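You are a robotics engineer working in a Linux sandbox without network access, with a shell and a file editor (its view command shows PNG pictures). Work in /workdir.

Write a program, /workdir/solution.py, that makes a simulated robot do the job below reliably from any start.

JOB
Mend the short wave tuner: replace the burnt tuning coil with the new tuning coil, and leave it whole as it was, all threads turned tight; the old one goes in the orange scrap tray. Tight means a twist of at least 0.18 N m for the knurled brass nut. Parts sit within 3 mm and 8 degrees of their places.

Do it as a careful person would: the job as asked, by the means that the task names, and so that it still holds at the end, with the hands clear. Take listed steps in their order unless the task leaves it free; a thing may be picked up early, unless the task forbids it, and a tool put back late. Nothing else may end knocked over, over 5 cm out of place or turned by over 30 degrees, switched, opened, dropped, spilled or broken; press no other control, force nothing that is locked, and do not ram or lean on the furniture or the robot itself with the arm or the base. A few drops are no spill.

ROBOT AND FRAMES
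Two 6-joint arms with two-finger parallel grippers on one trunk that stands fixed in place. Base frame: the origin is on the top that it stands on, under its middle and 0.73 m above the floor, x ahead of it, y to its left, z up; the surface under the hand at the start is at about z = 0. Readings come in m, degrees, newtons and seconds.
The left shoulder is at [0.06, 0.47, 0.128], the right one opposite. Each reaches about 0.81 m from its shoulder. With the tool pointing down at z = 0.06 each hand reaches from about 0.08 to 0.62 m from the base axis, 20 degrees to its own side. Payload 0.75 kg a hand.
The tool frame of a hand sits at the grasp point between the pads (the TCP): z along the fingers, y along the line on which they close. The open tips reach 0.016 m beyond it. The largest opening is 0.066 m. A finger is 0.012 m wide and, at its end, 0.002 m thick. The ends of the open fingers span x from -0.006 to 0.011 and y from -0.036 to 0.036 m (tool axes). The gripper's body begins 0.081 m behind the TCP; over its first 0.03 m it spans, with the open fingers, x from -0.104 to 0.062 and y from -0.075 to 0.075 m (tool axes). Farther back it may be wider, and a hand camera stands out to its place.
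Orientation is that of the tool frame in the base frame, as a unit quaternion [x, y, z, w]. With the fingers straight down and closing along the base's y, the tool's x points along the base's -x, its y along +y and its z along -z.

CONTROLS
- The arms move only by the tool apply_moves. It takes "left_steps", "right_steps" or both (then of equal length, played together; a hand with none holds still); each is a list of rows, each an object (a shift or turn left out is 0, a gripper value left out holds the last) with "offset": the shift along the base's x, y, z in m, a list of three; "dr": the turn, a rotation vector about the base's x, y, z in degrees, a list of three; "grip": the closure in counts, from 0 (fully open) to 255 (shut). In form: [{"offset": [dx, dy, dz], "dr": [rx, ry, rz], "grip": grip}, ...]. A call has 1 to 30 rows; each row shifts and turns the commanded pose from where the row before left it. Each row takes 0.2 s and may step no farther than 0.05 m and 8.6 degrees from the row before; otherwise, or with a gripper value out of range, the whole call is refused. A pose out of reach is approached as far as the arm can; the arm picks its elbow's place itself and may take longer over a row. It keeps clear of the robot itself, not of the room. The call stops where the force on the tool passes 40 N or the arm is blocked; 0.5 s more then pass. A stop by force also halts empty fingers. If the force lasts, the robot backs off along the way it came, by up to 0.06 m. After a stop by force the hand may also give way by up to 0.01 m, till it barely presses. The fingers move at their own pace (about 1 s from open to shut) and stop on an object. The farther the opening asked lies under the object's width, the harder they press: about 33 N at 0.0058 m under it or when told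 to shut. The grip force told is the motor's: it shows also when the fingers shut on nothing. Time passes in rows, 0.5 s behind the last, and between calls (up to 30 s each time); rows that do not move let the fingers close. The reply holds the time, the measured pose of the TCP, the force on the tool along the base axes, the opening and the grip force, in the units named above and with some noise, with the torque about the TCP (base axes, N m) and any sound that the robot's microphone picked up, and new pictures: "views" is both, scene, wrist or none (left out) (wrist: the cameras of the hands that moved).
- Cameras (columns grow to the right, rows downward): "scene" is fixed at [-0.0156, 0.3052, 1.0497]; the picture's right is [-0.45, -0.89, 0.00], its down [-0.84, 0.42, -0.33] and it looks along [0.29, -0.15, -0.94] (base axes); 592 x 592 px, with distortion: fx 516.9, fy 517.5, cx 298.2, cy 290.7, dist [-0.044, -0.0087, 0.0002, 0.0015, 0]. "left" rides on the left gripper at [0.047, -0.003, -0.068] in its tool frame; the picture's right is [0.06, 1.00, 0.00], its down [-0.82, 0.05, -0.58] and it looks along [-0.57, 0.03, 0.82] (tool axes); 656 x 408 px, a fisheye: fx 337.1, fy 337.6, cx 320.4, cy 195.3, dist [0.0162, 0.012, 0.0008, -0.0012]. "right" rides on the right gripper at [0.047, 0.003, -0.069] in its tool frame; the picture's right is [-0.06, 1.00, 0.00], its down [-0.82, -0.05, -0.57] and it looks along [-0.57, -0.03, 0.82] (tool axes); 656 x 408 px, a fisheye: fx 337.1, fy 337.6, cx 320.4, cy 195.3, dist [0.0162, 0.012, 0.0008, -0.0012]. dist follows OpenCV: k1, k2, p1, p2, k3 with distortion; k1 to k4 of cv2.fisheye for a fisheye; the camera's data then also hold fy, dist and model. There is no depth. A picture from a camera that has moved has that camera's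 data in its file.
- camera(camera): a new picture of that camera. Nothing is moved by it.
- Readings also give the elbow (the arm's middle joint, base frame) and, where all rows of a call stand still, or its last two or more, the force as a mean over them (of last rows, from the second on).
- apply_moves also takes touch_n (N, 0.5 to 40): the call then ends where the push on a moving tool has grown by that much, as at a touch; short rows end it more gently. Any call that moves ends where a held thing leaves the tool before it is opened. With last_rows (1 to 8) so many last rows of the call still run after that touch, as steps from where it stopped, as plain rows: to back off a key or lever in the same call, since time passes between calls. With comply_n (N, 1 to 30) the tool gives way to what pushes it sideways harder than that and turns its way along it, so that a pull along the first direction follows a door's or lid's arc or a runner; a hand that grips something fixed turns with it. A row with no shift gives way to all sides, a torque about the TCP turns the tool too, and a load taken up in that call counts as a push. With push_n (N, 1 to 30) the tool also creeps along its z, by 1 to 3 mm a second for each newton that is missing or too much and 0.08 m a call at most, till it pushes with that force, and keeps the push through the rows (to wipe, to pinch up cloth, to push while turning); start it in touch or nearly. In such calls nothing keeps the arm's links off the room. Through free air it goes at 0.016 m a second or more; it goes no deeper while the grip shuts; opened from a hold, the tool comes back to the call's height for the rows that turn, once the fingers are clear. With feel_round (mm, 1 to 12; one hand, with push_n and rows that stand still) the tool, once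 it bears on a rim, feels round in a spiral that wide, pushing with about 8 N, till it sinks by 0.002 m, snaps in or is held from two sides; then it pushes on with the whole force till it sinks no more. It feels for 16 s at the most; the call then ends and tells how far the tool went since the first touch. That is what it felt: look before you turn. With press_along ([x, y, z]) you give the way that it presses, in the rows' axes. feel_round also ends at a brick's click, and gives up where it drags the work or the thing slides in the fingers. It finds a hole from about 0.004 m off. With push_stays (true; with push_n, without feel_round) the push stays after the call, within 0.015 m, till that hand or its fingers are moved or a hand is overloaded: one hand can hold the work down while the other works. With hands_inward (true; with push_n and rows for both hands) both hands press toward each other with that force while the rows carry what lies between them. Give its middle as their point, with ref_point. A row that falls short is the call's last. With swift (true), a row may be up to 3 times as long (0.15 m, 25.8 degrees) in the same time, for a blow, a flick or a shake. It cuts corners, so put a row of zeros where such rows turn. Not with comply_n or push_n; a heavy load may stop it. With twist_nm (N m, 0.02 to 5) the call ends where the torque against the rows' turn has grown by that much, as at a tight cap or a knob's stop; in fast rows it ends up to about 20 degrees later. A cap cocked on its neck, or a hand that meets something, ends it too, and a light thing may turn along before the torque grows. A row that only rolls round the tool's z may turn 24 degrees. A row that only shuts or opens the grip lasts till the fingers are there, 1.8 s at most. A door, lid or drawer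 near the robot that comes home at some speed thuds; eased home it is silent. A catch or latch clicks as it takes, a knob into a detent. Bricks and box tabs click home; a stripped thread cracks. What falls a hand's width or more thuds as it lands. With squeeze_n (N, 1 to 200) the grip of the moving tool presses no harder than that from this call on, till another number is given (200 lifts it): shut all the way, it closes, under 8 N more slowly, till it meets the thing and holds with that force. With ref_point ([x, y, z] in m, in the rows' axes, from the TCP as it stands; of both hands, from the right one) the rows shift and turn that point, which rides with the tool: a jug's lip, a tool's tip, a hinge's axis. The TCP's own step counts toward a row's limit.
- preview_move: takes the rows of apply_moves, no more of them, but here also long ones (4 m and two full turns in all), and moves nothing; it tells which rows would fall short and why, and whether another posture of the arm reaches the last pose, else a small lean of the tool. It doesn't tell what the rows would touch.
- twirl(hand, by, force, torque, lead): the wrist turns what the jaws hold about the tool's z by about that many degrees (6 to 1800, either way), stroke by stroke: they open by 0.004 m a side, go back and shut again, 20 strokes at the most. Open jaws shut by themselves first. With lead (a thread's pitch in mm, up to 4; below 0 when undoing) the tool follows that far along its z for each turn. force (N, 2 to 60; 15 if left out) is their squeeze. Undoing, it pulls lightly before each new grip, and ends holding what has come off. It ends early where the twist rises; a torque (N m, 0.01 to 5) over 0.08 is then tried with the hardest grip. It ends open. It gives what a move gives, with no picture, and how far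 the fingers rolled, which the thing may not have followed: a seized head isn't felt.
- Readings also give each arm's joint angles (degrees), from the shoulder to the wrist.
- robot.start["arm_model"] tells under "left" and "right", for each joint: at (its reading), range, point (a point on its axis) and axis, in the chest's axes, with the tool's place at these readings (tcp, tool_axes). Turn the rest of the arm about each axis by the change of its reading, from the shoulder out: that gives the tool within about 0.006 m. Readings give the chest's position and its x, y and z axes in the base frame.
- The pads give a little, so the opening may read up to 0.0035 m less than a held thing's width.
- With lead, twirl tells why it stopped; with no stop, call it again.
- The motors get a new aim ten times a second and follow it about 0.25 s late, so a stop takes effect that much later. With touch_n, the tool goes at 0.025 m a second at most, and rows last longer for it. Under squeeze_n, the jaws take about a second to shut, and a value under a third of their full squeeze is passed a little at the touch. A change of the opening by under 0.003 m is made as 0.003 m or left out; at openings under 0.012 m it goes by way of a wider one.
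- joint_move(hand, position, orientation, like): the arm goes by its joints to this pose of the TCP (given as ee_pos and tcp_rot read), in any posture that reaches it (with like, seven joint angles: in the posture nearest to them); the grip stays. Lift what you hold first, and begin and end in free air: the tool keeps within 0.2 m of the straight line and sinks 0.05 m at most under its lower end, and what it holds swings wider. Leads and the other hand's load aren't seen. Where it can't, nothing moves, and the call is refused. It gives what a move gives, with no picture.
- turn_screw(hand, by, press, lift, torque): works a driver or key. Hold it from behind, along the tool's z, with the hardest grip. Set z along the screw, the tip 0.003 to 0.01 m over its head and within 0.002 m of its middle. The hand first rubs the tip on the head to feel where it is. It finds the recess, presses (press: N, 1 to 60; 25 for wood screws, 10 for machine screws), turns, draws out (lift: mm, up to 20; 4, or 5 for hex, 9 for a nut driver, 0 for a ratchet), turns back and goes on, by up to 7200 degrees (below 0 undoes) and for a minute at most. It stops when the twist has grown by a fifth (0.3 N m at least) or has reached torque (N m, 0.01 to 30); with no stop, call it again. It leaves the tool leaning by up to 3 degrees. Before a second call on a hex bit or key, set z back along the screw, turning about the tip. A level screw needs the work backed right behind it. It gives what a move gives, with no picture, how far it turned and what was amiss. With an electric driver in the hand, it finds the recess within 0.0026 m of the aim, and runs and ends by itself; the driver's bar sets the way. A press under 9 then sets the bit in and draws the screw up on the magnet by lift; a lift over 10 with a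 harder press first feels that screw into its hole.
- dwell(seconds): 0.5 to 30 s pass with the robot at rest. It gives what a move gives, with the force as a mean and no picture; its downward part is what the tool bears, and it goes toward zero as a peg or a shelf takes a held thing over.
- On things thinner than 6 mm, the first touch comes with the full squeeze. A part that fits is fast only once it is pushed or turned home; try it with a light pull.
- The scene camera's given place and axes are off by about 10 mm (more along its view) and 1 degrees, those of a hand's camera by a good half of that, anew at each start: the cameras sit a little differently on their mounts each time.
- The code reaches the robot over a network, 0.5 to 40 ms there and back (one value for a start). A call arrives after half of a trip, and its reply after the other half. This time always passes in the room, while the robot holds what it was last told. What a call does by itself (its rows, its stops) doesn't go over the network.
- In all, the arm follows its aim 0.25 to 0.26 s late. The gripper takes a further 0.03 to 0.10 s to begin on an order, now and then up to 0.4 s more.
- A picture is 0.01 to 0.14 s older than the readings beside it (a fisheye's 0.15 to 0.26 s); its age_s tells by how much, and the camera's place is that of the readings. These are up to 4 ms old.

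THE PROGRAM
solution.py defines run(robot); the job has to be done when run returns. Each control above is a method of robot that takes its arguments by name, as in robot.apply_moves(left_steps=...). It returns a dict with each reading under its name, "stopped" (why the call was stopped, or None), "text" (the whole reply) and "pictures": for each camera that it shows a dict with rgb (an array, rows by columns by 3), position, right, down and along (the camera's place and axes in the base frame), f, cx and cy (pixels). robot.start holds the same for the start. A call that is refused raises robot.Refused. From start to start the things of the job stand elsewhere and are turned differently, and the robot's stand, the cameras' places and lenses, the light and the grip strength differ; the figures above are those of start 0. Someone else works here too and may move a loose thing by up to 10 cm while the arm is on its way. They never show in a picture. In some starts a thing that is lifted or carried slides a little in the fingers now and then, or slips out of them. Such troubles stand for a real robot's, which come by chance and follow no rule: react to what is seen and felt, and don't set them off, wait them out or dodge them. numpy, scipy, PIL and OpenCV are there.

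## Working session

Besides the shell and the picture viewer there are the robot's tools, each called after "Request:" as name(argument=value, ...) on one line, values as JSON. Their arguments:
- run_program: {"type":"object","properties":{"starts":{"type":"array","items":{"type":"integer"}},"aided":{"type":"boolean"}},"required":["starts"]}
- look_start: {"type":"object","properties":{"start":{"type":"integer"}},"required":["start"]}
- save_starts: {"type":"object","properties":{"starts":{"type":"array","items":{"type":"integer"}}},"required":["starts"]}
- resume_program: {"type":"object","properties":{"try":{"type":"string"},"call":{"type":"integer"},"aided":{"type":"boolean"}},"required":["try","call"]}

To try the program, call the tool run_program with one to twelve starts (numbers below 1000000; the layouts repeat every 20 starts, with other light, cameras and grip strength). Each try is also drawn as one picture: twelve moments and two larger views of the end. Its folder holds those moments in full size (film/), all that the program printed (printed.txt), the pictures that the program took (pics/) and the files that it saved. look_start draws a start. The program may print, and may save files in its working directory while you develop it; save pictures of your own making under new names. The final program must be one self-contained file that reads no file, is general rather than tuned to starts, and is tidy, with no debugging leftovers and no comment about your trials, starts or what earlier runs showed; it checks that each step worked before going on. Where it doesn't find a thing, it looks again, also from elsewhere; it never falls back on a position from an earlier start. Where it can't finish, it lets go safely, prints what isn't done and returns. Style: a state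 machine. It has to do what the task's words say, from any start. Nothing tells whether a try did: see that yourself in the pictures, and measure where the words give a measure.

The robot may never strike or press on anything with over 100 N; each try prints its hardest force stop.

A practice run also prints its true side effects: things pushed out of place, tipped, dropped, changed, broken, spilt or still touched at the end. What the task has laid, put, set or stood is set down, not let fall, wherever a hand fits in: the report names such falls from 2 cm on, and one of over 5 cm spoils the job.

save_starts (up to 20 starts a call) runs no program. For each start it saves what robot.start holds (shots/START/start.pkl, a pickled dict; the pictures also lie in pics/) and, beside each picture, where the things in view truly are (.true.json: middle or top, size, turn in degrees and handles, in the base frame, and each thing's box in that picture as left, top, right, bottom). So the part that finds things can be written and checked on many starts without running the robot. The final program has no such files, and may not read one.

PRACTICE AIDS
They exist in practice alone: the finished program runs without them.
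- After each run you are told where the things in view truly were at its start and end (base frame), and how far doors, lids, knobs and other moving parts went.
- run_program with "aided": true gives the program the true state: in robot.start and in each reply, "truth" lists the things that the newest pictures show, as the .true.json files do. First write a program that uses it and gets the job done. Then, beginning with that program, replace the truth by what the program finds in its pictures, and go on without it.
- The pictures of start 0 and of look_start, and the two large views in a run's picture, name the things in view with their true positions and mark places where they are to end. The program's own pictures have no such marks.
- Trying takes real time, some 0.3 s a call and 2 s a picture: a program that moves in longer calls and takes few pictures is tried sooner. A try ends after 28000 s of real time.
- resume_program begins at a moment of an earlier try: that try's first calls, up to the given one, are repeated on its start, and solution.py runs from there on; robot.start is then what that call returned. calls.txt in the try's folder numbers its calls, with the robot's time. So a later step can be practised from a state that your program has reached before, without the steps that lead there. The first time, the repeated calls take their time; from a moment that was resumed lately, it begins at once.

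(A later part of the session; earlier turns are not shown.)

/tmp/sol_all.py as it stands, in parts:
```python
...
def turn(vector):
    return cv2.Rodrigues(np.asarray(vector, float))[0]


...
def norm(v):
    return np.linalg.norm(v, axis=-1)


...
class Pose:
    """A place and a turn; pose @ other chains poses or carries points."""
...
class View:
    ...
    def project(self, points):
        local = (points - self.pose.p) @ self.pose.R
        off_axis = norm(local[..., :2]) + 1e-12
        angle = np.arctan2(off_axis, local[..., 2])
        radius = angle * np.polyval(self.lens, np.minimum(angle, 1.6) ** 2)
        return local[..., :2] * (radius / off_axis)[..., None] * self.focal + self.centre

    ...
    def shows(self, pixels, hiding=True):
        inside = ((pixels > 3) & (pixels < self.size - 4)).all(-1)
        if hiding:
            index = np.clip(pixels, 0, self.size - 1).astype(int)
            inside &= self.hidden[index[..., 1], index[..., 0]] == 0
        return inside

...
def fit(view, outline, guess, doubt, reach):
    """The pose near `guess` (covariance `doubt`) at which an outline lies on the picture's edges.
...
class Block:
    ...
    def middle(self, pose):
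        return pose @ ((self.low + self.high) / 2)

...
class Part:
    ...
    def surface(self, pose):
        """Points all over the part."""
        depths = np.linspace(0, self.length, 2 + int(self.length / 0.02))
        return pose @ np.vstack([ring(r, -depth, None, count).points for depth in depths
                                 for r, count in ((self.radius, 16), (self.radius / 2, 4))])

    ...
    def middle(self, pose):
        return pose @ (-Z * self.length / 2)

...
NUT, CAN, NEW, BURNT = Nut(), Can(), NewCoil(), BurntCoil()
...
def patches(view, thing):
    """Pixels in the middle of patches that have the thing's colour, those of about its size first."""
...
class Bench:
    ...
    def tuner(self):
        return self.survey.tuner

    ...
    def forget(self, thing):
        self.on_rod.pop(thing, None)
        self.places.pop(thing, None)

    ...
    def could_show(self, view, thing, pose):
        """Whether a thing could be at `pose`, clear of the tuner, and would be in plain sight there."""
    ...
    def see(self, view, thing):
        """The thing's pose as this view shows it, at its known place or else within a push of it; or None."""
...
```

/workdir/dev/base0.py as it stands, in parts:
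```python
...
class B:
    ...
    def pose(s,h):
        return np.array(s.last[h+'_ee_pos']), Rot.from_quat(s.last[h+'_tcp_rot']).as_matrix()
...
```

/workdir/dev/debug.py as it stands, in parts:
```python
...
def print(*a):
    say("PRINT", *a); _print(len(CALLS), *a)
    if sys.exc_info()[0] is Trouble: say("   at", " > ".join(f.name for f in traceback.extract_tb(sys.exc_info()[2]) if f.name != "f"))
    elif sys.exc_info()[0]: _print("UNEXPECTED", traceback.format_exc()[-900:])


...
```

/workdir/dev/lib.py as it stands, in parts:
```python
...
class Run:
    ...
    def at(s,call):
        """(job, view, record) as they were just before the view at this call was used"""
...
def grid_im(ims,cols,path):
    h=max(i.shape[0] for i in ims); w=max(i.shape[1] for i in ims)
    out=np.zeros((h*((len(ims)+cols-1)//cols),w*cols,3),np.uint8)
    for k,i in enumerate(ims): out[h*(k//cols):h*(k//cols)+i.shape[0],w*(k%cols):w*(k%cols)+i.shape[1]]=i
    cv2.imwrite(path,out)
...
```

```bash
cd /workdir; for s in 219 200 202; do echo "== $s"; awk '/MISCHIEF/{n=0} /see can/{if(n++<1)print}' runs/042_start$s/log.txt | tail -n +2 | cut -c1-110; grep -E "leant|blocked" runs/042_start$s/log.txt | cut -c1-150 | head -3; grep -E "^ *[0-9]+ SWEEP" runs/042_start$s/log.txt | grep -c True;  grep -E "^ *[0-9]+ SWEEP" runs/042_start$s/log.txt | grep left | grep False | cut -c1-50; done; dev/L 042_start219 290 384 150 | grep -E "see can|PRINT|  at|plan" | grep -v "0/0.00" | cut -c1-140; cd dev; export PYTHONPATH=.:$PYTHONPATH; cat > /tmp/v.py <<'EOF'
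from lib import *
ims=[]
for run,calls in (('042_start219',(294,297,383)),):
    R=Run(run)
    for c in calls:
        job,view,v=R.at(c); t=[x for x in v['truth'] if x['name']=='screening can']
        print(run,v['call'],[(x['centre'],x['tilt']) for x in t if 'centre' in x][:1])
        ims.append(cv2.resize(np.clip(view.image[::-1,::-1,::-1]*255,0,255).astype(np.uint8),None,fx=.7,fy=.7,interpolation=cv2.INTER_AREA))
grid_im(ims,3,'/tmp/m.png')
EOF
python3 /tmp/v.py
```

```text
== 219
 162   see can 60/0.92 [355.2 -37.8 156.5]  err [3.4 0.4 0.6] tilt 48/48
 194   see can 88/0.68 [ 356.8 -103.1  141. ]  err [ 2.7 -0.2  0.3] tilt 16/16
 219   see can 94/0.72 [364.3 -94.9 140.1]  err [ 3.3 -0.7  0.9] tilt 18/18
 244   see can 109/0.78 [345.8 -74.6 141. ]  err [2.9 0.3 1.4] tilt 16/17
 269   see can 91/0.73 [347.1 -90.7 128.6] rod err [ 2.8 -0.8  0.6] tilt 0/0
 294   see can 0/0.00 None  
0
== 200
 169   see can 94/0.75 [339.1  66.8 143.1]  err [-6. -1.  1.] tilt 13/13
 194   see can 98/0.71 [338.3  48.8 142.9]  err [-6.3 -1.4  1. ] tilt 14/14
 217   see can 91/0.65 [339.6  58.8 128. ] rod err [-5.4 -1.4 -0. ] tilt 0/0
 243   see can 95/0.68 [347.2  58.2 142.8]  err [-5.9 -0.8  0.7] tilt 13/13
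 269   see can 59/0.94 [377.4  19.  159.8]  err [-6.2 -2.3 -0.3] tilt 48/48
 301   see can 86/0.73 [338.   58.6 128.6] rod err [-6.1 -1.3  0.6] tilt 0/0
14
== 202
 168   see can 116/0.83 [362.5 -39.4 140.4]  err [ 1.7 -3.4  1.1] tilt 18/18
 191   see can 114/0.81 [357.7 -32.  141.2]  err [ 1.3 -3.6  1.6] tilt 16/16
 219   see can 83/0.64 [346.6 -43.4 129.3] rod err [ 1.5 -3.4  1.3] tilt 0/0
 242   see can 103/0.74 [354.2 -41.4 143.6]  err [ 2.  -3.5  0.3] tilt 12/12
 267   see can 57/0.90 [369.3   4.9 156.2]  err [ 2.6 -3.4  0.4] tilt 49/49
 300   see can 93/0.85 [360.  -33.9 140.3]  err [ 1.7 -3.2  0.9] tilt 18/18
10
 361 SWEEP [220.  373.1  20. ] left False [ 17.9 -
 383 SWEEP [ 20. 130.  20.] left False [ 18.5 -24.
 383 SWEEP [ 20. 270.  20.] left False [ 18.5 -24.
 393 SWEEP [110. 270.  20.] left False [ 82.1 -11.
 290 PRINT Trouble in taking off the can: mischief
 290    at run > mischief
 326 PRINT Trouble in getting the hands free and finding what is lost: the left hand did not get where it had to go
 326    at run > recover > find > views_of > look_at > travel
 362 PRINT Trouble in getting the hands free and finding what is lost: the left hand did not get where it had to go
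 362    at run > recover > find > views_of > look_at > travel
 379   see can 71/0.63 [441.9 -27.   10.7]  err [ 2.  -0.8  0.7] tilt 179/180
 383   see can 67/0.61 [440.9 -30.2  10.9]  err [ 2.2 -3.3  0.9] tilt 178/180
 383 plan can None
 383 plan can None
 383 plan can None
 383 PRINT Trouble in taking off the can: no hand can take the can where it is
 383    at run > mischief > put_aside > take
042_start219 294 [([0.439, -0.026, 0.046], 180)]
042_start219 297 [([0.439, -0.026, 0.046], 180)]
042_start219 383 [([0.439, -0.026, 0.046], 180)]
```

View /tmp/m.png

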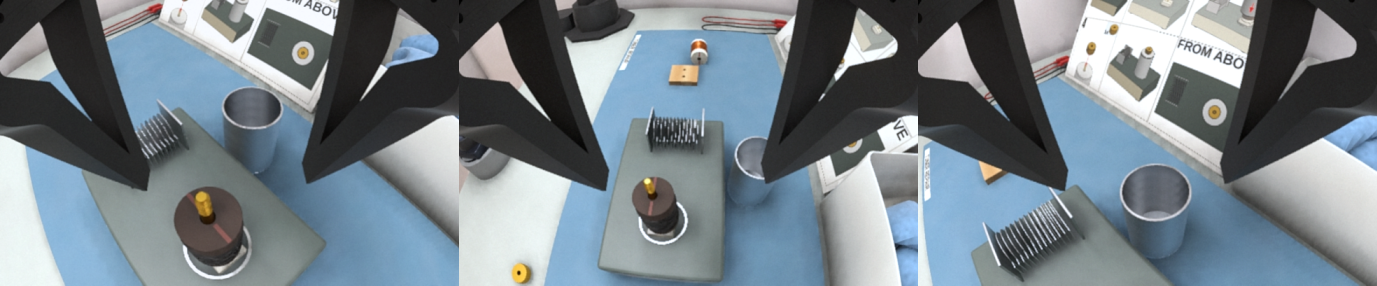

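```bash
cd /workdir/dev; export PYTHONPATH=.:$PYTHONPATH; cat > /tmp/v.py <<'EOF'
from lib import *
import lib
R=Run('042_start219')
true=Pose([0.4415,-0.0268,0.0105],turn(Y*np.pi))
for v in R.views:
    if not 290<v['call']<384: continue
    job,view,v=R.at(v['call']); b=job.bench; b.board=np.array([[0.2,b.tuner.p[1]-0.4],[0.535,b.tuner.p[1]+0.48]])
    sh=view.shows(view.project(CAN.surface(true))).mean()
    if sh<.4: continue
    f=fit(view,CAN.outline,true,CAN.doubt,7); b.forget(CAN); p=b.see(view,CAN)
    print(v['call'],v['arm'],'shown',round(sh,2),'dist',round(norm(view.pose.p-true.p),2),'fit',f.found,round(f.share,2),'could',b.could_show(view,CAN,f.pose),'see',p and p.p*1e3, 'patches',[round(norm(px-view.project(CAN.middle(true)))) for px in patches(view,CAN)][:12])
EOF
python3 /tmp/v.py; grep -n "grip_depth" p[0-9]*.py
```

```text
294 right shown 1.0 dist 0.26 fit 66 0.59 could True see None patches [221, 177, 118, 180, 82, 187, 81, 145, 367, 168, 196, 191]
297 right shown 0.73 dist 0.3 fit 42 0.55 could False see None patches [194, 166, 107, 151, 208, 80, 212, 181, 174, 412, 186, 263]
300 right shown 1.0 dist 0.41 fit 59 0.52 could True see None patches [350, 133, 71, 52, 66, 98, 78, 431, 363, 35, 99, 84]
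307 left shown 1.0 dist 0.38 fit 78 0.7 could True see None patches [119, 60, 137, 97, 93, 139, 393, 324, 89, 110, 130, 114]
310 left shown 0.62 dist 0.35 fit 36 0.56 could False see None patches [199, 405, 243, 259, 139, 167, 388, 146, 120, 167, 158, 81]
314 right shown 1.0 dist 0.46 fit 69 0.61 could False see None patches [460, 103, 479, 432, 239, 278, 94, 38, 429, 290, 246, 55]
318 left shown 0.97 dist 0.44 fit 62 0.63 could True see None patches [235, 438, 236, 110, 238, 133, 109, 51, 259, 264, 452, 213]
330 right shown 1.0 dist 0.26 fit 59 0.53 could True see None patches [117, 176, 217, 179, 82, 80, 184, 150, 168, 366, 194, 190]
333 right shown 0.75 dist 0.3 fit 45 0.59 could True see None patches [193, 165, 148, 109, 210, 207, 81, 181, 174, 94, 17, 410]
336 right shown 1.0 dist 0.41 fit 63 0.56 could True see None patches [352, 134, 73, 53, 68, 78, 93, 432, 366, 34, 101, 87]
343 left shown 1.0 dist 0.38 fit 83 0.74 could True see None patches [121, 59, 137, 83, 110, 94, 383, 141, 391, 320, 106, 129]
346 left shown 0.63 dist 0.35 fit 36 0.55 could False see None patches [198, 403, 243, 436, 138, 396, 164, 116, 146, 267, 100, 422]
350 right shown 1.0 dist 0.46 fit 68 0.6 could False see None patches [478, 463, 103, 276, 238, 435, 95, 428, 39, 305, 245, 55]
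354 left shown 0.95 dist 0.44 fit 61 0.64 could True see None patches [235, 438, 236, 110, 238, 134, 51, 109, 260, 448, 269, 212]
366 right shown 1.0 dist 0.26 fit 64 0.57 could True see None patches [222, 118, 175, 83, 186, 81, 178, 147, 195, 368, 151, 190]
369 right shown 0.81 dist 0.31 fit 46 0.58 could True see None patches [230, 144, 191, 210, 108, 164, 206, 177, 80, 180, 172, 259]
372 right shown 1.0 dist 0.41 fit 63 0.56 could True see None patches [134, 350, 72, 52, 68, 77, 93, 431, 366, 34, 101, 86]
379 left shown 1.0 dist 0.38 fit 81 0.72 could True see [441.95 -26.96  10.66] patches [118, 60, 137, 87, 112, 93, 392, 382, 140, 324, 88, 110]
383 right shown 1.0 dist 0.23 fit 66 0.6 could True see [444.19 -23.97  10.36] patches [149, 100, 219, 118, 106, 157, 250, 206, 341, 336, 333, 348]
p4_things.py:188:        return pointing(-Z * self.grip_depth, 0.0, tilt) @ Pose(-Z * beyond)
p4_things.py:213:    radius, height, grip_depth, beyonds = 12.6 * MM, 13 * MM, 5 * MM, (12 * MM, 15 * MM)
p4_things.py:238:    radius, height, grip_depth, beyonds = 26.05 * MM, 72 * MM, 20 * MM, (7 * MM,)
p4_things.py:256:    radius, height, grip_depth, beyonds = 16 * MM, 52 * MM, 19 * MM, (7 * MM, 11 * MM, 14 * MM)
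p7_bench.py:166:        grip = grasp.inv() @ (-Z * part.grip_depth)
```

```bash
cd /workdir; ls; ls dev; wc -l dev/p*.py; cat dev/build.sh; cat dev/p8_hands.py
```

```text
dev
pics
runs
shots
solution.py
start0
L
base0.py
base1.py
build.sh
debug.py
ed.py
fit_finger.py
fit_tuner.py
kin.py
lib.py
mont.py
old_p4.txt
p1_geometry.py
p2_arm.py
p3_vision.py
p4_things.py
p5_survey.py
p6_room.py
p7_bench.py
p8_hands.py
p9_job.py
plot.py
t_a.py
t_aim.py
t_aim2.py
t_all.py
t_b.py
t_back.py
t_calls.py
t_cap.py
t_chain.py
t_coil.py
t_dims.py
t_dims2.py
t_dims3.py
t_ends.py
t_expo.py
t_false.py
t_fing.py
t_fing2.py
t_flip.py
t_glare.py
t_hang.py
t_hold.py
t_log.py
t_lost.py
t_map.py
t_miss.py
t_past.py
t_plan.py
t_reg.py
t_replay.py
t_rim.py
t_sag.py
t_search.py
t_seat.py
t_see.py
t_settle.py
t_show.py
t_sink.py
t_srch.py
t_stiff.py
t_survey.py
t_tau.py
t_tight.py
t_tip.py
t_tun.py
t_up.py
t_weak.py
t_yaw.py
t_zoom.py
vis0.py
x1.py
x10.py
x11.py
x2.py
x3.py
x4.py
x5.py
x6.py
x7.py
x8.py
x9.py
x_common.py
   119 dev/p1_geometry.py
   322 dev/p2_arm.py
   276 dev/p3_vision.py
   330 dev/p4_things.py
   105 dev/p5_survey.py
    94 dev/p6_room.py
   280 dev/p7_bench.py
   370 dev/p8_hands.py
   380 dev/p9_job.py
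    13 dev/plot.py
  2289 total
#!/bin/bash
# usage: build.sh [extra files]; concatenates the parts into solution.py
cd /workdir
cat dev/p[0-9]*.py "$@" > solution.py
python3 -c "import ast;ast.parse(open('solution.py').read())" && wc -l solution.py
# ---------------------------------------------------------------- handling

Plan = namedtuple("Plan", "arm grasp pose")
# Angles between the tool and a part's axis, the handiest first.
TILTS = np.array([0, 15, 25, 35, -55, 55, -48, 48, -62, 62, 90, -90, 72, -72, 108, -108, 125, -125, 140, -140,
                  180, 155]) * DEG
# Where the mouth of a bore is tried, round the place at which the rod was seen.
TRIES = [np.zeros(3)] + [radius * level(angle * DEG) for radius, count in ((1.5 * MM, 6), (2.9 * MM, 10))
                         for angle in np.arange(count) * 360 / count]


def spins(pose):
    """The turns of a round part about its own axis at which it can be gripped."""
    angles = np.arange(0, 360, 15) if abs(pose.axis[2]) > 0.7 else (0, 180, 20, -20, 160, -160)
    return [pose @ upright(np.zeros(3), angle * DEG) for angle in angles]


def spun_like(pose, other):
    return Pose(pose.p, swing(other.axis, pose.axis) @ other.R)


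def opening(part):
    return min(OPENING, 2 * part.radius + 15 * MM)


def backed(tool, part):
    """The tool drawn back from a grip until the fingers are clear of the part."""
    return tool + Z * 0.015 * norm(tool.axis[:2]) - tool.axis * (0.026 if part is NUT else 0.045)


class Hands:
    """Looking for things, taking them, carrying them and putting them on the board or the rod."""

    def __init__(self, link):
        self.robot = Robot(link)
        self.bench = Bench(self.robot)
        self.resting = set()
        self.attempt, self.setbacks, self.misses = None, [], []

    # ---- moving and looking

    def gap(self, arm):
        return clearance(arm, [arm.q], hand_spheres(arm), self.bench.solids())

    def nearest_arms(self, point):
        return sorted((arm for arm in self.robot.arms if not arm.held), key=lambda arm: norm(point - arm.shoulder))

    def travel(self, arm, pose, alone=True):
        other = self.robot.other(arm)
        if alone and not other.held:
            self.rest(other)
        self.resting.discard(arm)
        if arm.q[2] < STRETCHED and self.gap(arm) > 0.04:
            self.robot.bend_elbow(arm)
        goal = arm.posture(pose)
        path = goal is not None and route(arm, goal, self.bench.solids(), other)
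        if not path or not self.robot.follow(arm, path, 0.03 if arm.held else 0.04):
            raise Trouble(f"the {arm.name} hand did not get where it had to go")
        if not arm.knows_aim and self.gap(arm) > 0.04:
            self.robot.reset_aim(arm)

    def rest(self, arm):
        if arm not in self.resting:
            self.travel(arm, pointing([0.28, 0.4 * arm.side, 0.2], -0.3 * arm.side), alone=False)
            self.resting.add(arm)

    def look(self, arm, sure=False):
        """A new view; it also shows how a held part hangs, and with `sure` it has to."""
        view = self.bench.view(self.robot.picture(arm), arm)
        if arm.held and not self.bench.see_hold(view) and sure:
            raise Trouble(f"the {arm.held.part.name} does not hang as it should")
        return view

    def look_at(self, arm, point, away, swung=0.0, lean=0.0):
        """A view of `point`, under the fingertips and `away` from the camera; None if out of reach."""
        spot = Pose(-arm.mount.p - away * (turn(-Y * 19 * DEG) @ Z))
        for more, less in product((0, 12, 24, 36), (1, 0.5)):
            pose = pointing(point, heading(point - arm.shoulder) + swung * less, lean + more * DEG) @ spot
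            if strain_of(arm, [pose], OPENING, self.bench.solids()) < 1:
                self.travel(arm, pose)
                if arm.width < OPENING - 4 * MM:
                    self.robot.grip(arm, OPENING)
                view = self.look(arm)
                self.bench.see_board(view)
                return view
        return None

    def views_of(self, known, away):
        """Views of the place where a thing was, then of all parts of the bench, the nearest first."""
        middle = np.array([0.35, 0, 0]) if known is None else known
        spots = [(x, y + self.bench.tuner.p[1]) for x in (0.22, 0.34, 0.46) for y in (-0.34, -0.09, 0.17, 0.42)]
        spots += product((0.02, 0.11), (-0.27, -0.13, 0.13, 0.27))
        sweep = sorted((np.array([x, y, 0.02]) for x, y in spots), key=lambda point: norm(point - middle))
        near = [] if known is None else [(known, away, 0.0), (known, away + 0.06, 45 * DEG)]
        for point, away, swung in near + [(point, 0.3, 0.0) for point in sweep]:
            for arm in self.nearest_arms(point):
                view = self.look_at(arm, point, away, swung)
                if view:
                    yield view
                    break

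    def find_tuner(self):
        known = self.bench.tuner @ np.array([0, 0.02, 0.08]) if self.bench.survey.knows_tuner else None
        for view in self.views_of(known, 0.22):
            if self.bench.see_tuner(view):
                return view
        raise Trouble("the tuner is nowhere to be seen")

    def calibrate(self):
        """Measures how far the arms' readings are off, from three views of the tuner with each hand."""
        bench = self.bench
        for arm in self.robot.arms:
            for swung, lean, away in ((0, 10, 0.25), (35, 15, 0.17), (-35, 30, 0.17)):
                view = self.look_at(arm, bench.tuner @ np.array([0, 0.01, 0.09]), away, swung * DEG, lean * DEG)
                if view and not bench.see_tuner(view):
                    raise Trouble("the tuner is not where it was")
            if arm not in bench.survey.known_mounts:
                raise Trouble(f"the {arm.name} camera does not show its fingers clearly")

    def find(self, thing, near=None):
        bench = self.bench
        if thing in bench.on_rod and bench.see(self.find_tuner(), thing):
            return
        pose = bench.pose_of(thing)
        for view in self.views_of(near if pose is None else thing.middle(pose), 0.2):
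            bench.refresh(view, without=thing)
            if bench.see(view, thing):
                return self.look_at_end(thing)
        bench.forget(thing)
        raise Trouble(f"the {thing.name} is nowhere to be seen")

    def look_at_end(self, thing):
        """Looks along a can or a nut that lies on its side, whose two ends look alike from above."""
        pose = self.bench.pose_of(thing)
        if thing in (CAN, NUT) and abs(pose.axis[2]) < 0.7:
            middle = thing.middle(pose)
            for arm in self.nearest_arms(middle):
                swung = np.clip(wrap(heading(pose.axis) - heading(middle - arm.shoulder), np.pi), -55 * DEG, 55 * DEG)
                view = self.look_at(arm, middle, 0.18, swung, 24 * DEG)
                if view and self.bench.see(view, thing):
                    return

    # ---- planning

    def rise(self, part, pose):
        """How far a part has to be lifted from `pose` to be free."""
        round_rod = self.bench.is_round_rod(part, pose)
        return max(0.0, ROD_TOP + part.length + 15 * MM - pose.p[2]) if round_rod else 0.045

    def note_setback(self):
        if self.attempt:
            self.setbacks.append(self.attempt)
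        self.attempt = None

    def reluctance(self, tool):
        """Grows once more than one attempt with the tool at about this pose has come to nothing."""
        changes = [tool.change_from(failed) / np.repeat([0.04, 30 * DEG], 3) for failed in self.setbacks]
        return max(0, sum(np.exp(-change @ change) for change in changes) - 1)

    def best_spin(self, arm, part, grasp, poses, lifting=True):
        """The least strain at which the arm can take or leave the part at one of the poses, and that pose.

        The can is kept facing the way it did, unless that is awkward.
        """
        solids, best = self.bench.solids(part), (np.inf, None)
        for rank, pose in enumerate(poses):
            rise = Z * self.rise(part, pose) * lifting
            for spun in spins(pose):
                tool = spun @ grasp
                strain = strain_of(arm, [tool, backed(tool, part), tool + rise], opening(part), solids)
                strain += 4 * abs(tool.R[2, 1]) + rank / len(poses) + self.reluctance(tool)
                if part is CAN and arm.held:
                    strain += min(1, 4 * norm(spun.change_from(load_pose(arm))[3:]))
                best = min(best, (strain, spun), key=lambda pair: pair[0])
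            if best[0] < (rank + 1) / len(poses) + 0.5:
                break
        return best

    def plan(self, part, targets=None):
        """An arm and a grasp that suit the part where it is and at one of the targets; or None.

        Without targets the part is to be turned or pressed where it is, with the tool along its axis.
        """
        pose, best = self.bench.pose_of(part), (np.inf, None)
        beyonds = part.beyonds if pose.axis[2] < 0.7 else part.beyonds[:1]
        for rank, tilt in enumerate([0.0] if targets is None else TILTS):
            for arm, beyond in product(self.robot.arms, beyonds):
                grasp = part.grasp(tilt, beyond)
                strain, spun = self.best_spin(arm, part, grasp, [pose], targets is not None)
                strain += 0.1 * rank + (beyond - beyonds[0]) / (5 * MM)
                if targets is not None and strain < best[0]:
                    strain += self.best_spin(arm, part, grasp, targets)[0]
                best = min(best, (strain, Plan(arm, grasp, spun)), key=lambda pair: pair[0])
            if best[0] < 0.1 * rank + 1:
                break
        return best[1]

    def standing_room(self, part):
        return [] if part.pins else [part.standing(spot) for spot in self.bench.free_spots(part, PARKING[part])]

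    def lying_room(self, part, lean=0.0):
        """Lying poses at the free places, first with the top towards a shoulder, whence it is easily stood up."""
        spots = self.bench.free_spots(part, SPARE_ROOM)
        homewards = [heading(min((arm.shoulder - spot for arm in self.robot.arms), key=norm)) for spot in spots]
        return [part.lying(spot, home + way * DEG, lean)
                for way in (0, 30, -30, 60, -60, 90, -90, 135, -135, 180) for spot, home in zip(spots, homewards)]

    def inverted_room(self, part):
        return [Pose(spot, turn(Y * np.pi)) for spot in self.bench.free_spots(part, SPARE_ROOM)]

    @property
    def rooms(self):
        return self.standing_room, self.lying_room, self.inverted_room

    # ---- taking and leaving

    def sight(self, arm, part, expected):
        """A close view of a part that should be at `expected`, and the pose that it shows.

        A loose part that fails to show twice was perhaps never there, and has to be sought anew.
        """
        view = self.look(arm)
        located = part in self.bench.on_rod and self.bench.see_tuner(view)
        pose = self.bench.see(view, part) or (self.bench.pose_of(part) if located else None)
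        if pose is None and part not in self.bench.on_rod:
            self.misses.append(part)
            if self.misses.count(part) % 2 == 0:
                self.bench.forget(part)
        if pose is None or norm(pose.p - expected.p) > 10 * MM or pose.axis @ expected.axis < np.cos(12 * DEG):
            raise Trouble(f"the {part.name} is not where it was")
        return view, spun_like(Pose(pose.p) if part in self.bench.on_rod else pose, expected)

    def take(self, part, plan, alone=True):
        """Grips the part as planned; returns the last view of it from before."""
        if plan is None:
            raise Trouble(f"no hand can take the {part.name} where it is")
        robot, arm, self.attempt = self.robot, plan.arm, plan.pose @ plan.grasp
        self.travel(arm, backed(self.attempt, part), alone)
        if abs(arm.width - opening(part)) > 3 * MM:
            robot.grip(arm, opening(part))
        view, pose = self.sight(arm, part, plan.pose)
        robot.go(arm, pose @ plan.grasp + Z * 2 * MM, 0.012)
        self.close_on(arm, part, pose, plan.grasp)
        return view, pose

    def close_on(self, arm, part, pose, grasp):
        self.robot.settle(arm, pose @ grasp, across=0.8 * MM, height=1.2 * MM, angle=1.5 * DEG)
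        if norm(arm.tool.p - pose @ grasp.p) > 3.5 * MM:
            raise Trouble(f"the fingers do not get round the {part.name}")
        self.robot.grip(arm, 0, part.squeeze)
        if not arm.spans(part):
            raise Trouble(f"the fingers missed the {part.name}")
        arm.held = Hold(part, grasp + Z * (pose.inv() @ arm.tool.p - grasp.p)[2])
        if part in self.bench.on_rod:
            self.bench.survey.loosen(1 * MM, 0.5 * DEG)
        self.bench.forget(part)

    def lift(self, arm):
        start = arm.tool
        rise = self.rise(arm.held.part, load_pose(arm))
        for _ in range(3):
            if rise < 7 * MM or self.robot.feel(arm, start.p[2] + 7 * MM - arm.tool.p[2]):
                break
            self.robot.exert(arm, np.zeros(3), rows=2)
        else:
            raise Trouble(f"the {arm.held.part.name} does not come free")
        self.robot.go(arm, start + Z * rise, 0.012, free=False)
        return self.look(arm)

    def release(self, arm):
        part, pose = arm.held.part, load_pose(arm)
        self.robot.exert(arm, np.zeros(3), rows=2)
        self.robot.grip(arm, opening(part))
        arm.held, self.attempt = None, None
        self.bench.note(part, pose)
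        if part in self.bench.on_rod:
            self.bench.survey.loosen(1 * MM, 0.5 * DEG)

    def let_go(self, arm):
        part = arm.held.part
        self.release(arm)
        self.robot.go(arm, backed(arm.tool, part), 0.015, free=False)

    def spin_for(self, arm, targets):
        part, grasp = arm.held
        for spare in (0, 5 * MM):
            _, pose = self.best_spin(arm, part, grasp, [target + Z * spare for target in targets])
            if pose is not None:
                self.attempt = pose @ grasp
                return pose - Z * spare
        raise Trouble(f"the {arm.name} hand cannot put the {part.name} down as it holds it")

    def lower(self, arm, pose):
        """Lowers the held part until it rests at about `pose`; tells how much higher it stays."""
        if load_pose(arm).p[2] > pose.p[2] + 6 * MM:
            self.robot.go(arm, pose @ arm.held.grasp + Z * 4 * MM, 0.01, free=False)
        self.robot.feel(arm, min(pose.p[2] - load_pose(arm).p[2], 0) - 6 * MM)
        return load_pose(arm).p[2] - pose.p[2]

    def set_down(self, arm, targets):
        """Sets the held part down at one of the poses that `targets()` gives, looking once more from above."""
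        for _ in range(4):
            pose = self.spin_for(arm, targets())
            self.travel(arm, pose @ arm.held.grasp + Z * 0.045)
            self.bench.refresh(self.look(arm))
            target = min(targets(), key=lambda target: norm(target.p - pose.p), default=None)
            if target and norm(target.p - pose.p) < 8 * MM and (load_pose(arm).axis @ pose.axis) > np.cos(8 * DEG):
                if self.lower(arm, spun_like(target, pose)) > 12 * MM:
                    raise Trouble(f"something is in the way of the {arm.held.part.name}")
                return self.let_go(arm)
        raise Trouble(f"the place for the {arm.held.part.name} does not stay put")

    def park(self, arm):
        """Sets the held part down at a free place, if need be on its rim."""
        part, grasp = arm.held
        for room in [*self.rooms, *(partial(self.lying_room, lean=lean * DEG) for lean in (25, -25, 50, -50))]:
            if self.best_spin(arm, part, grasp, [pose + Z * 5 * MM for pose in room(part)])[1]:
                return self.set_down(arm, lambda: room(part))
        raise Trouble(f"there is no place for the {part.name} as it is held")

    def put_aside(self, part):
        """Brings a part to a free place, as near upright as one grip can."""
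        plan = next(filter(None, (self.plan(part, room(part)) for room in self.rooms)), None)
        self.take(part, plan)
        self.lift(plan.arm)
        self.park(plan.arm)

    def look_past_load(self, arm, tool, view):
        """Sights the rod from as near the pose `tool` as the held part and the fingers allow, if they do."""
        tuner, solids, missed = self.bench.tuner, self.bench.solids(), []
        case = TUNER.outline(tuner.inv() @ (tool @ arm.mount.p))
        marks = [Z * ROD_TOP, Z * (ROD_TOP - 10 * MM), *(edges.points for edges in case)]
        marks = tuner @ (np.vstack(marks) + ring(6 * MM, 0, None, 6).points[:, None])
        for shift in sorted(grid(X * 0.012, Y * 0.012, 9), key=norm):
            shown = view.shows(view.project(view.tool @ (tool + shift).inv() @ marks)).all(0)
            promising = shown[:2].all() and shown.sum() > 22 and all(norm(shift - old) > 0.02 for old in missed)
            if promising and len(missed) < 3 and strain_of(arm, [tool + shift], arm.width, solids) < np.inf:
                self.travel(arm, tool + shift)
                if self.bench.see_tuner(self.look(arm, sure=True)):
                    return
                missed.append(shift)
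        if missed:
            raise Trouble("the tuner is not where it was")
        self.travel(arm, tool)

    def slip_on(self, arm, view):
        """Lowers the held part over the rod as far as it goes by itself."""
        robot, bench, part = self.robot, self.bench, arm.held.part
        spun = self.spin_for(arm, [bench.tuner + Z * part.loose])
        above = Z * self.rise(part, spun)
        self.look_past_load(arm, spun @ arm.held.grasp + above, view)
        if norm((bench.tuner.p - spun.p)[:2]) > 15 * MM:
            raise Trouble("the tuner has moved")
        loose = Pose(bench.tuner.p + Z * part.loose, spun.R)
        robot.go(arm, loose @ arm.held.grasp + above, 0.012)
        entry = loose + Z * (ROD_TOP + part.mouth - part.loose)
        for count, offset in enumerate(TRIES):
            if count % 3 == 0:
                robot.go(arm, entry @ arm.held.grasp + offset + Z * 4 * MM, 0.012, free=False)
                self.look(arm, sure=True)
            goal, mouth = entry @ arm.held.grasp + offset, arm.held.grasp.inv() @ (-Z * part.mouth)
            robot.go(arm, goal + Z * 2.5 * MM, 0.006, free=False)
            robot.settle(arm, goal + Z * 2.5 * MM, across=0.35 * MM, height=1.3 * MM, angle=0.8 * DEG, point=mouth)
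            robot.feel(arm, ROD_TOP - 5 * MM - (arm.tool @ mouth)[2], mouth)
            if (arm.tool @ mouth)[2] < ROD_TOP - 3 * MM:
                self.look(arm)
                return self.lower(arm, loose + offset / 2)
        raise Trouble(f"the {part.name} does not go over the rod")
```

```bash
cd /workdir; cat dev/p9_job.py
```

```text
# ---------------------------------------------------------------- the job

STROKE_END = 145 * DEG
HOLD_SPOT, FINGERTIP = np.array([0, -0.039, DECK]), np.array([0.004, 0, 0.017])
# The new coil's top comes below this height only with its pins in their holes.
PINS_IN = NEW.home + 4.5 * MM
# Twists on the nut beyond the wrist's own friction, in N m: aimed at, and accepted if the pads slip first.
AIMED_TWIST, LEAST_TWIST = 0.28, 0.23
SEAT_STIFFNESS = 0.03 / DEG


class Job(Hands):
    """The state machine: each state looks, acts and returns the next state."""

    def __init__(self, link):
        super().__init__(link)
        self.plugged = BURNT
        self.turns = 0.0
        self.twists = []
        self.troubles, self.interrupted, self.dropped_at = 0, None, None

    def run(self):
        state, in_a_row = self.survey, 0
        for _ in range(150):
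            try:
                state, in_a_row = state(), 0
            except Exception as trouble:
                print(f"Trouble in {state.__doc__}: {trouble}")
                self.troubles, in_a_row = self.troubles + 1, in_a_row + 1
                self.note_setback()
                if state != self.recover:
                    self.interrupted = state
                state = self.recover
            if state is None:
                return print("The tuner is mended.")
            if self.troubles > 20 or in_a_row > 4:
                break
        self.give_up(self.interrupted if state == self.recover else state)

    def give_up(self, state):
        for arm in self.robot.arms:
            for action in (self.free_hand, self.put_down_here, self.rest):
                try:
                    action(arm)
                except Exception as trouble:
                    print(f"Trouble in leaving off: {trouble}")
        print(f"Not done: {state.__doc__}, and the steps after it.")

    def put_down_here(self, arm):
        """Lowers what the hand holds, as it hangs, on to whatever is below."""
        if arm.held:
            for _ in range(8):
                self.robot.go(arm, arm.tool - Z * max(0, self.gap(arm) - 8 * MM), 0.012)
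            self.robot.feel(arm, -0.02)
            self.let_go(arm)

    def free_hand(self, arm):
        """Puts down what the hand still holds, and draws it back from whatever it is near."""
        robot, bench = self.robot, self.bench
        if arm.held and not arm.spans(arm.held.part):
            self.dropped_at, arm.held = arm.tool.p * [1, 1, 0] + Z * 0.03, None
        if arm.held:
            part, pose = arm.held.part, load_pose(arm)
            if bench.is_on_rod(pose) and pose.p[2] < ROD_TOP + part.mouth - 3 * MM:
                self.lower(arm, Pose([*pose.p[:2], min(pose.p[2], part.loose)], pose.R))
                self.let_go(arm)
            else:
                if self.gap(arm) < 12 * MM:
                    self.lift(arm)
                self.park(arm)
        elif self.gap(arm) < 12 * MM:
            if arm.width > 3 * MM:
                robot.grip(arm, arm.width + 12 * MM)
            robot.go(arm, backed(arm.tool, CAN), 0.015, free=False)

    def recover(self):
        """getting the hands free and finding what is lost"""
        self.bench.survey.loosen()
        self.resting.clear()
        for arm in sorted(self.robot.arms, key=lambda arm: not arm.held):
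            self.free_hand(arm)
        if self.interrupted == self.survey:
            self.bench.survey.start_over()
            return self.survey
        for part in (CAN, NUT, BURNT, NEW):
            if self.bench.pose_of(part) is None:
                self.find(part, self.dropped_at)
        if self.troubles % 6 == 0:
            self.find_tuner()
            self.bench.survey.start_over()
            self.calibrate()
        return self.interrupted

    def survey(self):
        """finding the tuner, the tray and the new coil"""
        bench = self.bench
        for arm in self.robot.arms:
            view = self.look(arm)
            bench.see_board(view)
            bench.see_tuner(view)
        if not bench.survey.knows_tuner:
            self.find_tuner()
        bench.board[:] = [[np.inf], [-np.inf]]
        self.calibrate()
        for thing, side in ((TRAY, -0.24), (NEW, 0.26)):
            for view in self.views_of(bench.tuner @ (Y * side), 0.27):
                bench.see(view, STAND)
                if bench.see(view, thing):
                    break
            else:
                raise Trouble(f"the {thing.name} is nowhere to be seen")
        return self.take_off_nut

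    def grip_nut(self):
        plan = self.plan(NUT)
        self.take(NUT, plan)
        return plan.arm

    def regrip_nut(self, arm, way):
        """Lets go of the nut, rolls back to where a stroke in direction `way` begins, and grips again.

        The fingertips must not drag on the can: they are raised after pressing down, and
        the hand grips anew if it sinks as it closes.
        """
        robot, grasp = self.robot, NUT.grasp(0.0, NUT.beyonds[0])
        for _ in range(3):
            place = load_pose(arm).p
            self.release(arm)
            if way > 0:
                robot.go(arm, arm.tool + Z * 9 * MM, 0.006, free=False)
            robot.roll(arm, -way * STROKE_END - arm.rolled)
            _, nut = self.sight(arm, NUT, Pose(place, (arm.tool @ grasp.inv()).R))
            self.close_on(arm, NUT, nut, grasp)
            if arm.held.grasp.p[2] > grasp.p[2] - 1.6 * MM:
                break
        return nut.p[2]

    def take_off_nut(self):
        """taking off the nut"""
        robot = self.robot
        self.find(NUT)
        if self.bench.is_parked(NUT):
            return self.take_off_can
        if NUT not in self.bench.on_rod:
            self.put_aside(NUT)
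            return self.take_off_nut
        arm = self.grip_nut()
        for _ in range(14):
            height = self.regrip_nut(arm, -1)
            robot.roll(arm, -STROKE_END - arm.rolled, 14 * DEG)
            if height > NUT.loose - 2.5 * MM and robot.feel(arm, 5 * MM):
                self.lift(arm)
                self.park(arm)
                return self.take_off_nut
        raise Trouble("the nut does not come off")

    def take_off_can(self):
        """taking off the can"""
        self.find(CAN)
        if self.bench.is_parked(CAN):
            return self.unplug_burnt_coil
        self.put_aside(CAN)
        return self.take_off_can

    def plan_unplugging(self):
        """A hand and its pose for holding the tuner down, and a plan for the other hand to pull."""
        bench, best = self.bench, (np.inf, None)
        spot, coil = bench.tuner @ HOLD_SPOT, bench.pose_of(BURNT)
        for holder in self.robot.arms:
            puller, holds, pulls = self.robot.other(holder), [], []
            for swung, lean, roll in product((-30, -15, 0, 15, 30), (35, 45), (-160, 0, 160)):
                pose = (pointing(spot, heading(spot - holder.shoulder) + swung * DEG, lean * DEG)
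                        @ Pose(R=turn(Z * roll * DEG)) @ Pose(-FINGERTIP))
                strain = strain_of(holder, [pose + Z * 5 * MM, backed(pose, BURNT)], 0, bench.solids())
                if strain < np.inf:
                    holds.append((strain + (lean - 35) / 20, pose, hand_cloud(holder, [pose], 0)))
            for tilt, spun in product((20, 28, 36), spins(coil)):
                grasp = BURNT.grasp(tilt * DEG, BURNT.beyonds[0])
                tools = [spun @ grasp, backed(spun @ grasp, BURNT), spun @ grasp + Z * 0.045]
                strain = strain_of(puller, tools, opening(BURNT), bench.solids(BURNT))
                if strain < np.inf:
                    swept = hand_cloud(puller, tools, opening(BURNT))
                    pulls.append((strain + tilt / 40, Plan(puller, grasp, spun), swept))
            for hold, pull in product(holds, pulls):
                gap = cloud_gap(hold[2], pull[2])
                strain = hold[0] + pull[0] + (max(0, 30 * MM - gap) / (10 * MM)) ** 2 if gap > 8 * MM else np.inf
                best = min(best, (strain, (holder, hold[1], pull[1])), key=lambda pair: pair[0])
        if best[1] is None:
            raise Trouble("the two hands have no room at the tuner")
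        return best[1]

    def hold_tuner_down(self, arm, pose):
        robot = self.robot
        self.travel(arm, backed(pose, BURNT))
        robot.grip(arm, 0, 30)
        robot.go(arm, pose + Z * 5 * MM, 0.012)
        robot.settle(arm, pose + Z * 4 * MM, across=1.5 * MM, height=2.5 * MM, angle=1.5 * DEG)
        if robot.feel(arm, -12 * MM, FINGERTIP) or not robot.exert(arm, -Z * 21, FINGERTIP, rows=8):
            raise Trouble("the hand does not come to rest on the tuner")
        self.bench.survey.loosen(1 * MM, 0.5 * DEG)

    def unplug_burnt_coil(self):
        """pulling the burnt coil out of its socket"""
        robot = self.robot
        if self.plugged is not BURNT:
            return self.scrap_burnt_coil
        self.find(BURNT)
        holder, pose, plan = self.plan_unplugging()
        self.hold_tuner_down(holder, pose)
        self.take(BURNT, plan, alone=False)
        arm, start, holding = plan.arm, plan.arm.tool, holder.tool
        inward = unit((arm.shoulder - start.p) * [1, 1, 0])
        for force in range(4, 42, 2):
            pulled = robot.exert(arm, force * (Z + 0.15 * inward), rows=2)
            tuner_rise = max(0, holder.tool.p[2] - holding.p[2])
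            if "pop" in robot.heard or arm.tool.p[2] - start.p[2] > 5 * MM + 3 * tuner_rise:
                self.plugged = None
            if self.plugged is None or not pulled or tuner_rise > 3 * MM:
                break
        if arm.tool.p[2] > start.p[2] + 14 * MM:
            robot.go(arm, start + Z * 10 * MM, 0.006, free=False)
        self.let_go(arm)
        robot.go(holder, backed(holder.tool, BURNT), 0.01, free=False)
        self.bench.survey.loosen()
        if self.plugged:
            raise Trouble("the burnt coil does not come out")
        return self.scrap_burnt_coil

    def scrap_places(self):
        tray = self.bench.places[TRAY]
        return [BURNT.lying(tray.p * [1, 1, 0] + Z * TRAY_FLOOR, heading(tray.R[:, 1]) + way * DEG)
                for way in (0, 180, 25, -25, 155, 205, 60, -60, 120, 240)]

    def scrap_burnt_coil(self):
        """putting the burnt coil in the scrap tray"""
        self.find(BURNT)
        if self.bench.is_in_tray(BURNT):
            return self.lay_on_new_coil
        self.find(TRAY)
        plan = self.plan(BURNT, self.scrap_places())
        if plan is None:
            self.put_aside(BURNT)
        else:
            self.take(BURNT, plan)
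            self.lift(plan.arm)
            self.set_down(plan.arm, self.scrap_places)
        return self.scrap_burnt_coil

    def lay_on(self, part):
        """Tells whether a part is well down on the rod; if not, brings it there or to a handier place."""
        self.find(part)
        if self.bench.on_rod.get(part, np.inf) < part.loose + 2.8 * MM:
            return True
        plan = self.plan(part, [self.bench.tuner + Z * part.loose])
        if plan is None:
            self.put_aside(part)
        else:
            self.take(part, plan)
            self.slip_on(plan.arm, self.lift(plan.arm))
            self.let_go(plan.arm)
        return False

    def lay_on_new_coil(self):
        """putting the new coil on the rod"""
        return self.plug_new_coil if self.lay_on(NEW) else self.lay_on_new_coil

    def align_pins(self, arm, view, coil):
        """Turns the held coil until the stripe over its pins runs along the tuner, as the socket does."""
        for _ in range(4):
            stripe = stripe_heading(view, coil)
            if stripe is None:
                raise Trouble("the coil's stripe is not to be seen")
            miss = wrap(stripe - heading(self.bench.tuner.R[:, 1]), np.pi)
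            if abs(miss) < 2 * DEG:
                return
            self.robot.roll(arm, miss, 10 * DEG)
            view, coil = self.look(arm), load_pose(arm)
            view.uncover()

    def push_till_snap(self, arm, most, point=np.zeros(3)):
        """Pushes down with up to `most` newtons at the tool's `point`, unless it slides; tells if the pins snap in."""
        lowest = arm.tool.p[2] - 3 * MM
        for force in range(8, most + 1, 2):
            pushed = self.robot.exert(arm, -Z * force, point, rows=2)
            if not pushed or "snap" in self.robot.heard or arm.tool.p[2] < lowest:
                break
        return "snap" in self.robot.heard

    def press_on_coil(self, arm):
        """Presses on the coil's top, with a fingertip on either side of the rod; tells whether the pins snapped in."""
        robot = self.robot
        pose = Pose(self.bench.tuner.p + Z * NEW.home, swing(arm.tool.axis, -Z) @ arm.tool.R) @ Pose(-FINGERTIP)
        robot.grip(arm, 18 * MM)
        robot.go(arm, pose + Z * 8 * MM, 0.012)
        robot.settle(arm, pose + Z * 7 * MM, across=1 * MM, height=2 * MM, angle=1.5 * DEG, point=FINGERTIP)
        touches = not robot.feel(arm, -14 * MM, FINGERTIP)
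        snapped = touches and (arm.tool @ FINGERTIP)[2] < PINS_IN and self.push_till_snap(arm, 46, FINGERTIP)
        robot.go(arm, backed(pose, NEW), 0.015, free=False)
        return snapped

    def plug_new_coil(self):
        """pressing the new coil into its socket"""
        robot = self.robot
        if self.plugged is NEW:
            return self.put_on_can
        if not self.lay_on(NEW):
            return self.plug_new_coil
        plan = self.plan(NEW)
        view, coil = self.take(NEW, plan)
        arm = plan.arm
        self.align_pins(arm, view, coil)
        for wiggle in np.array([0, 3, -6, 9, -12, 16, -20]) * DEG:
            robot.roll(arm, wiggle, 3 * DEG)
            robot.feel(arm, -12 * MM)
            if load_pose(arm).p[2] < PINS_IN:
                break
        else:
            raise Trouble("the coil's pins do not find their holes")
        if self.push_till_snap(arm, 32) or not robot.feel(arm, 4 * MM):
            self.plugged = NEW
        else:
            robot.feel(arm, -6 * MM)
        self.let_go(arm)
        if self.plugged is not NEW and not self.press_on_coil(arm):
            raise Trouble("the new coil does not hold in its socket")
        self.plugged = NEW
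        return self.put_on_can

    def put_on_can(self):
        """putting the can back"""
        return self.lay_on_nut if self.lay_on(CAN) else self.put_on_can

    def lay_on_nut(self):
        """putting the nut on the rod"""
        self.turns = 0.0
        return self.tighten_nut if self.lay_on(NUT) else self.lay_on_nut

    def screw_on(self, arm, seated):
        """One stroke, in steps that shrink as the twist grows; returns the twist that the nut took twice in a row."""
        robot, begun, place = self.robot, arm.rolled, arm.tool.p
        robot.exert(arm, -Z * 1)
        step, loaded, twist, taken = 2 * DEG, 0.0, 0.0, 0.0
        while (arm.rolled < STROKE_END and taken < AIMED_TWIST and loaded < 16 * DEG
               and norm((arm.tool.p - place)[:2]) < 5 * MM):
            robot.roll(arm, step)
            self.twists.append(arm.twist)
            before, twist = twist, arm.twist - min(np.median(self.twists), 0.13)
            taken, loaded = max(taken, min(before, twist)), loaded + step * (twist > LEAST_TWIST)
            step = np.clip((AIMED_TWIST + 0.03 - twist) / SEAT_STIFFNESS, 1 * DEG, (4 if seated or loaded else 9) * DEG)
        self.turns += (arm.rolled - begun) / (2 * np.pi)
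        return taken

    def tighten_nut(self):
        """screwing the nut tight"""
        if NUT not in self.bench.on_rod:
            return self.lay_on_nut
        arm, twist = self.grip_nut(), 0.0
        for _ in range(16):
            self.regrip_nut(arm, 1)
            before, twist = twist, self.screw_on(arm, twist > LEAST_TWIST)
            if min(before, twist) > LEAST_TWIST:
                print(f"After {self.turns:.1f} turns the nut took {before:.2f} N m, and {twist:.2f} in a new grip.")
                self.let_go(arm)
                return self.check_work
        self.lift(arm)
        raise Trouble("the nut does not get tight")

    def check_work(self):
        """checking the work"""
        bench = self.bench
        self.find(NUT)
        if not bench.is_home(NUT, 3 * MM if self.turns > 4.5 else 1.7 * MM):
            return self.take_off_nut
        for arm in self.robot.arms:
            self.rest(arm)
        return None


def run(robot):
    Job(robot).run()
```

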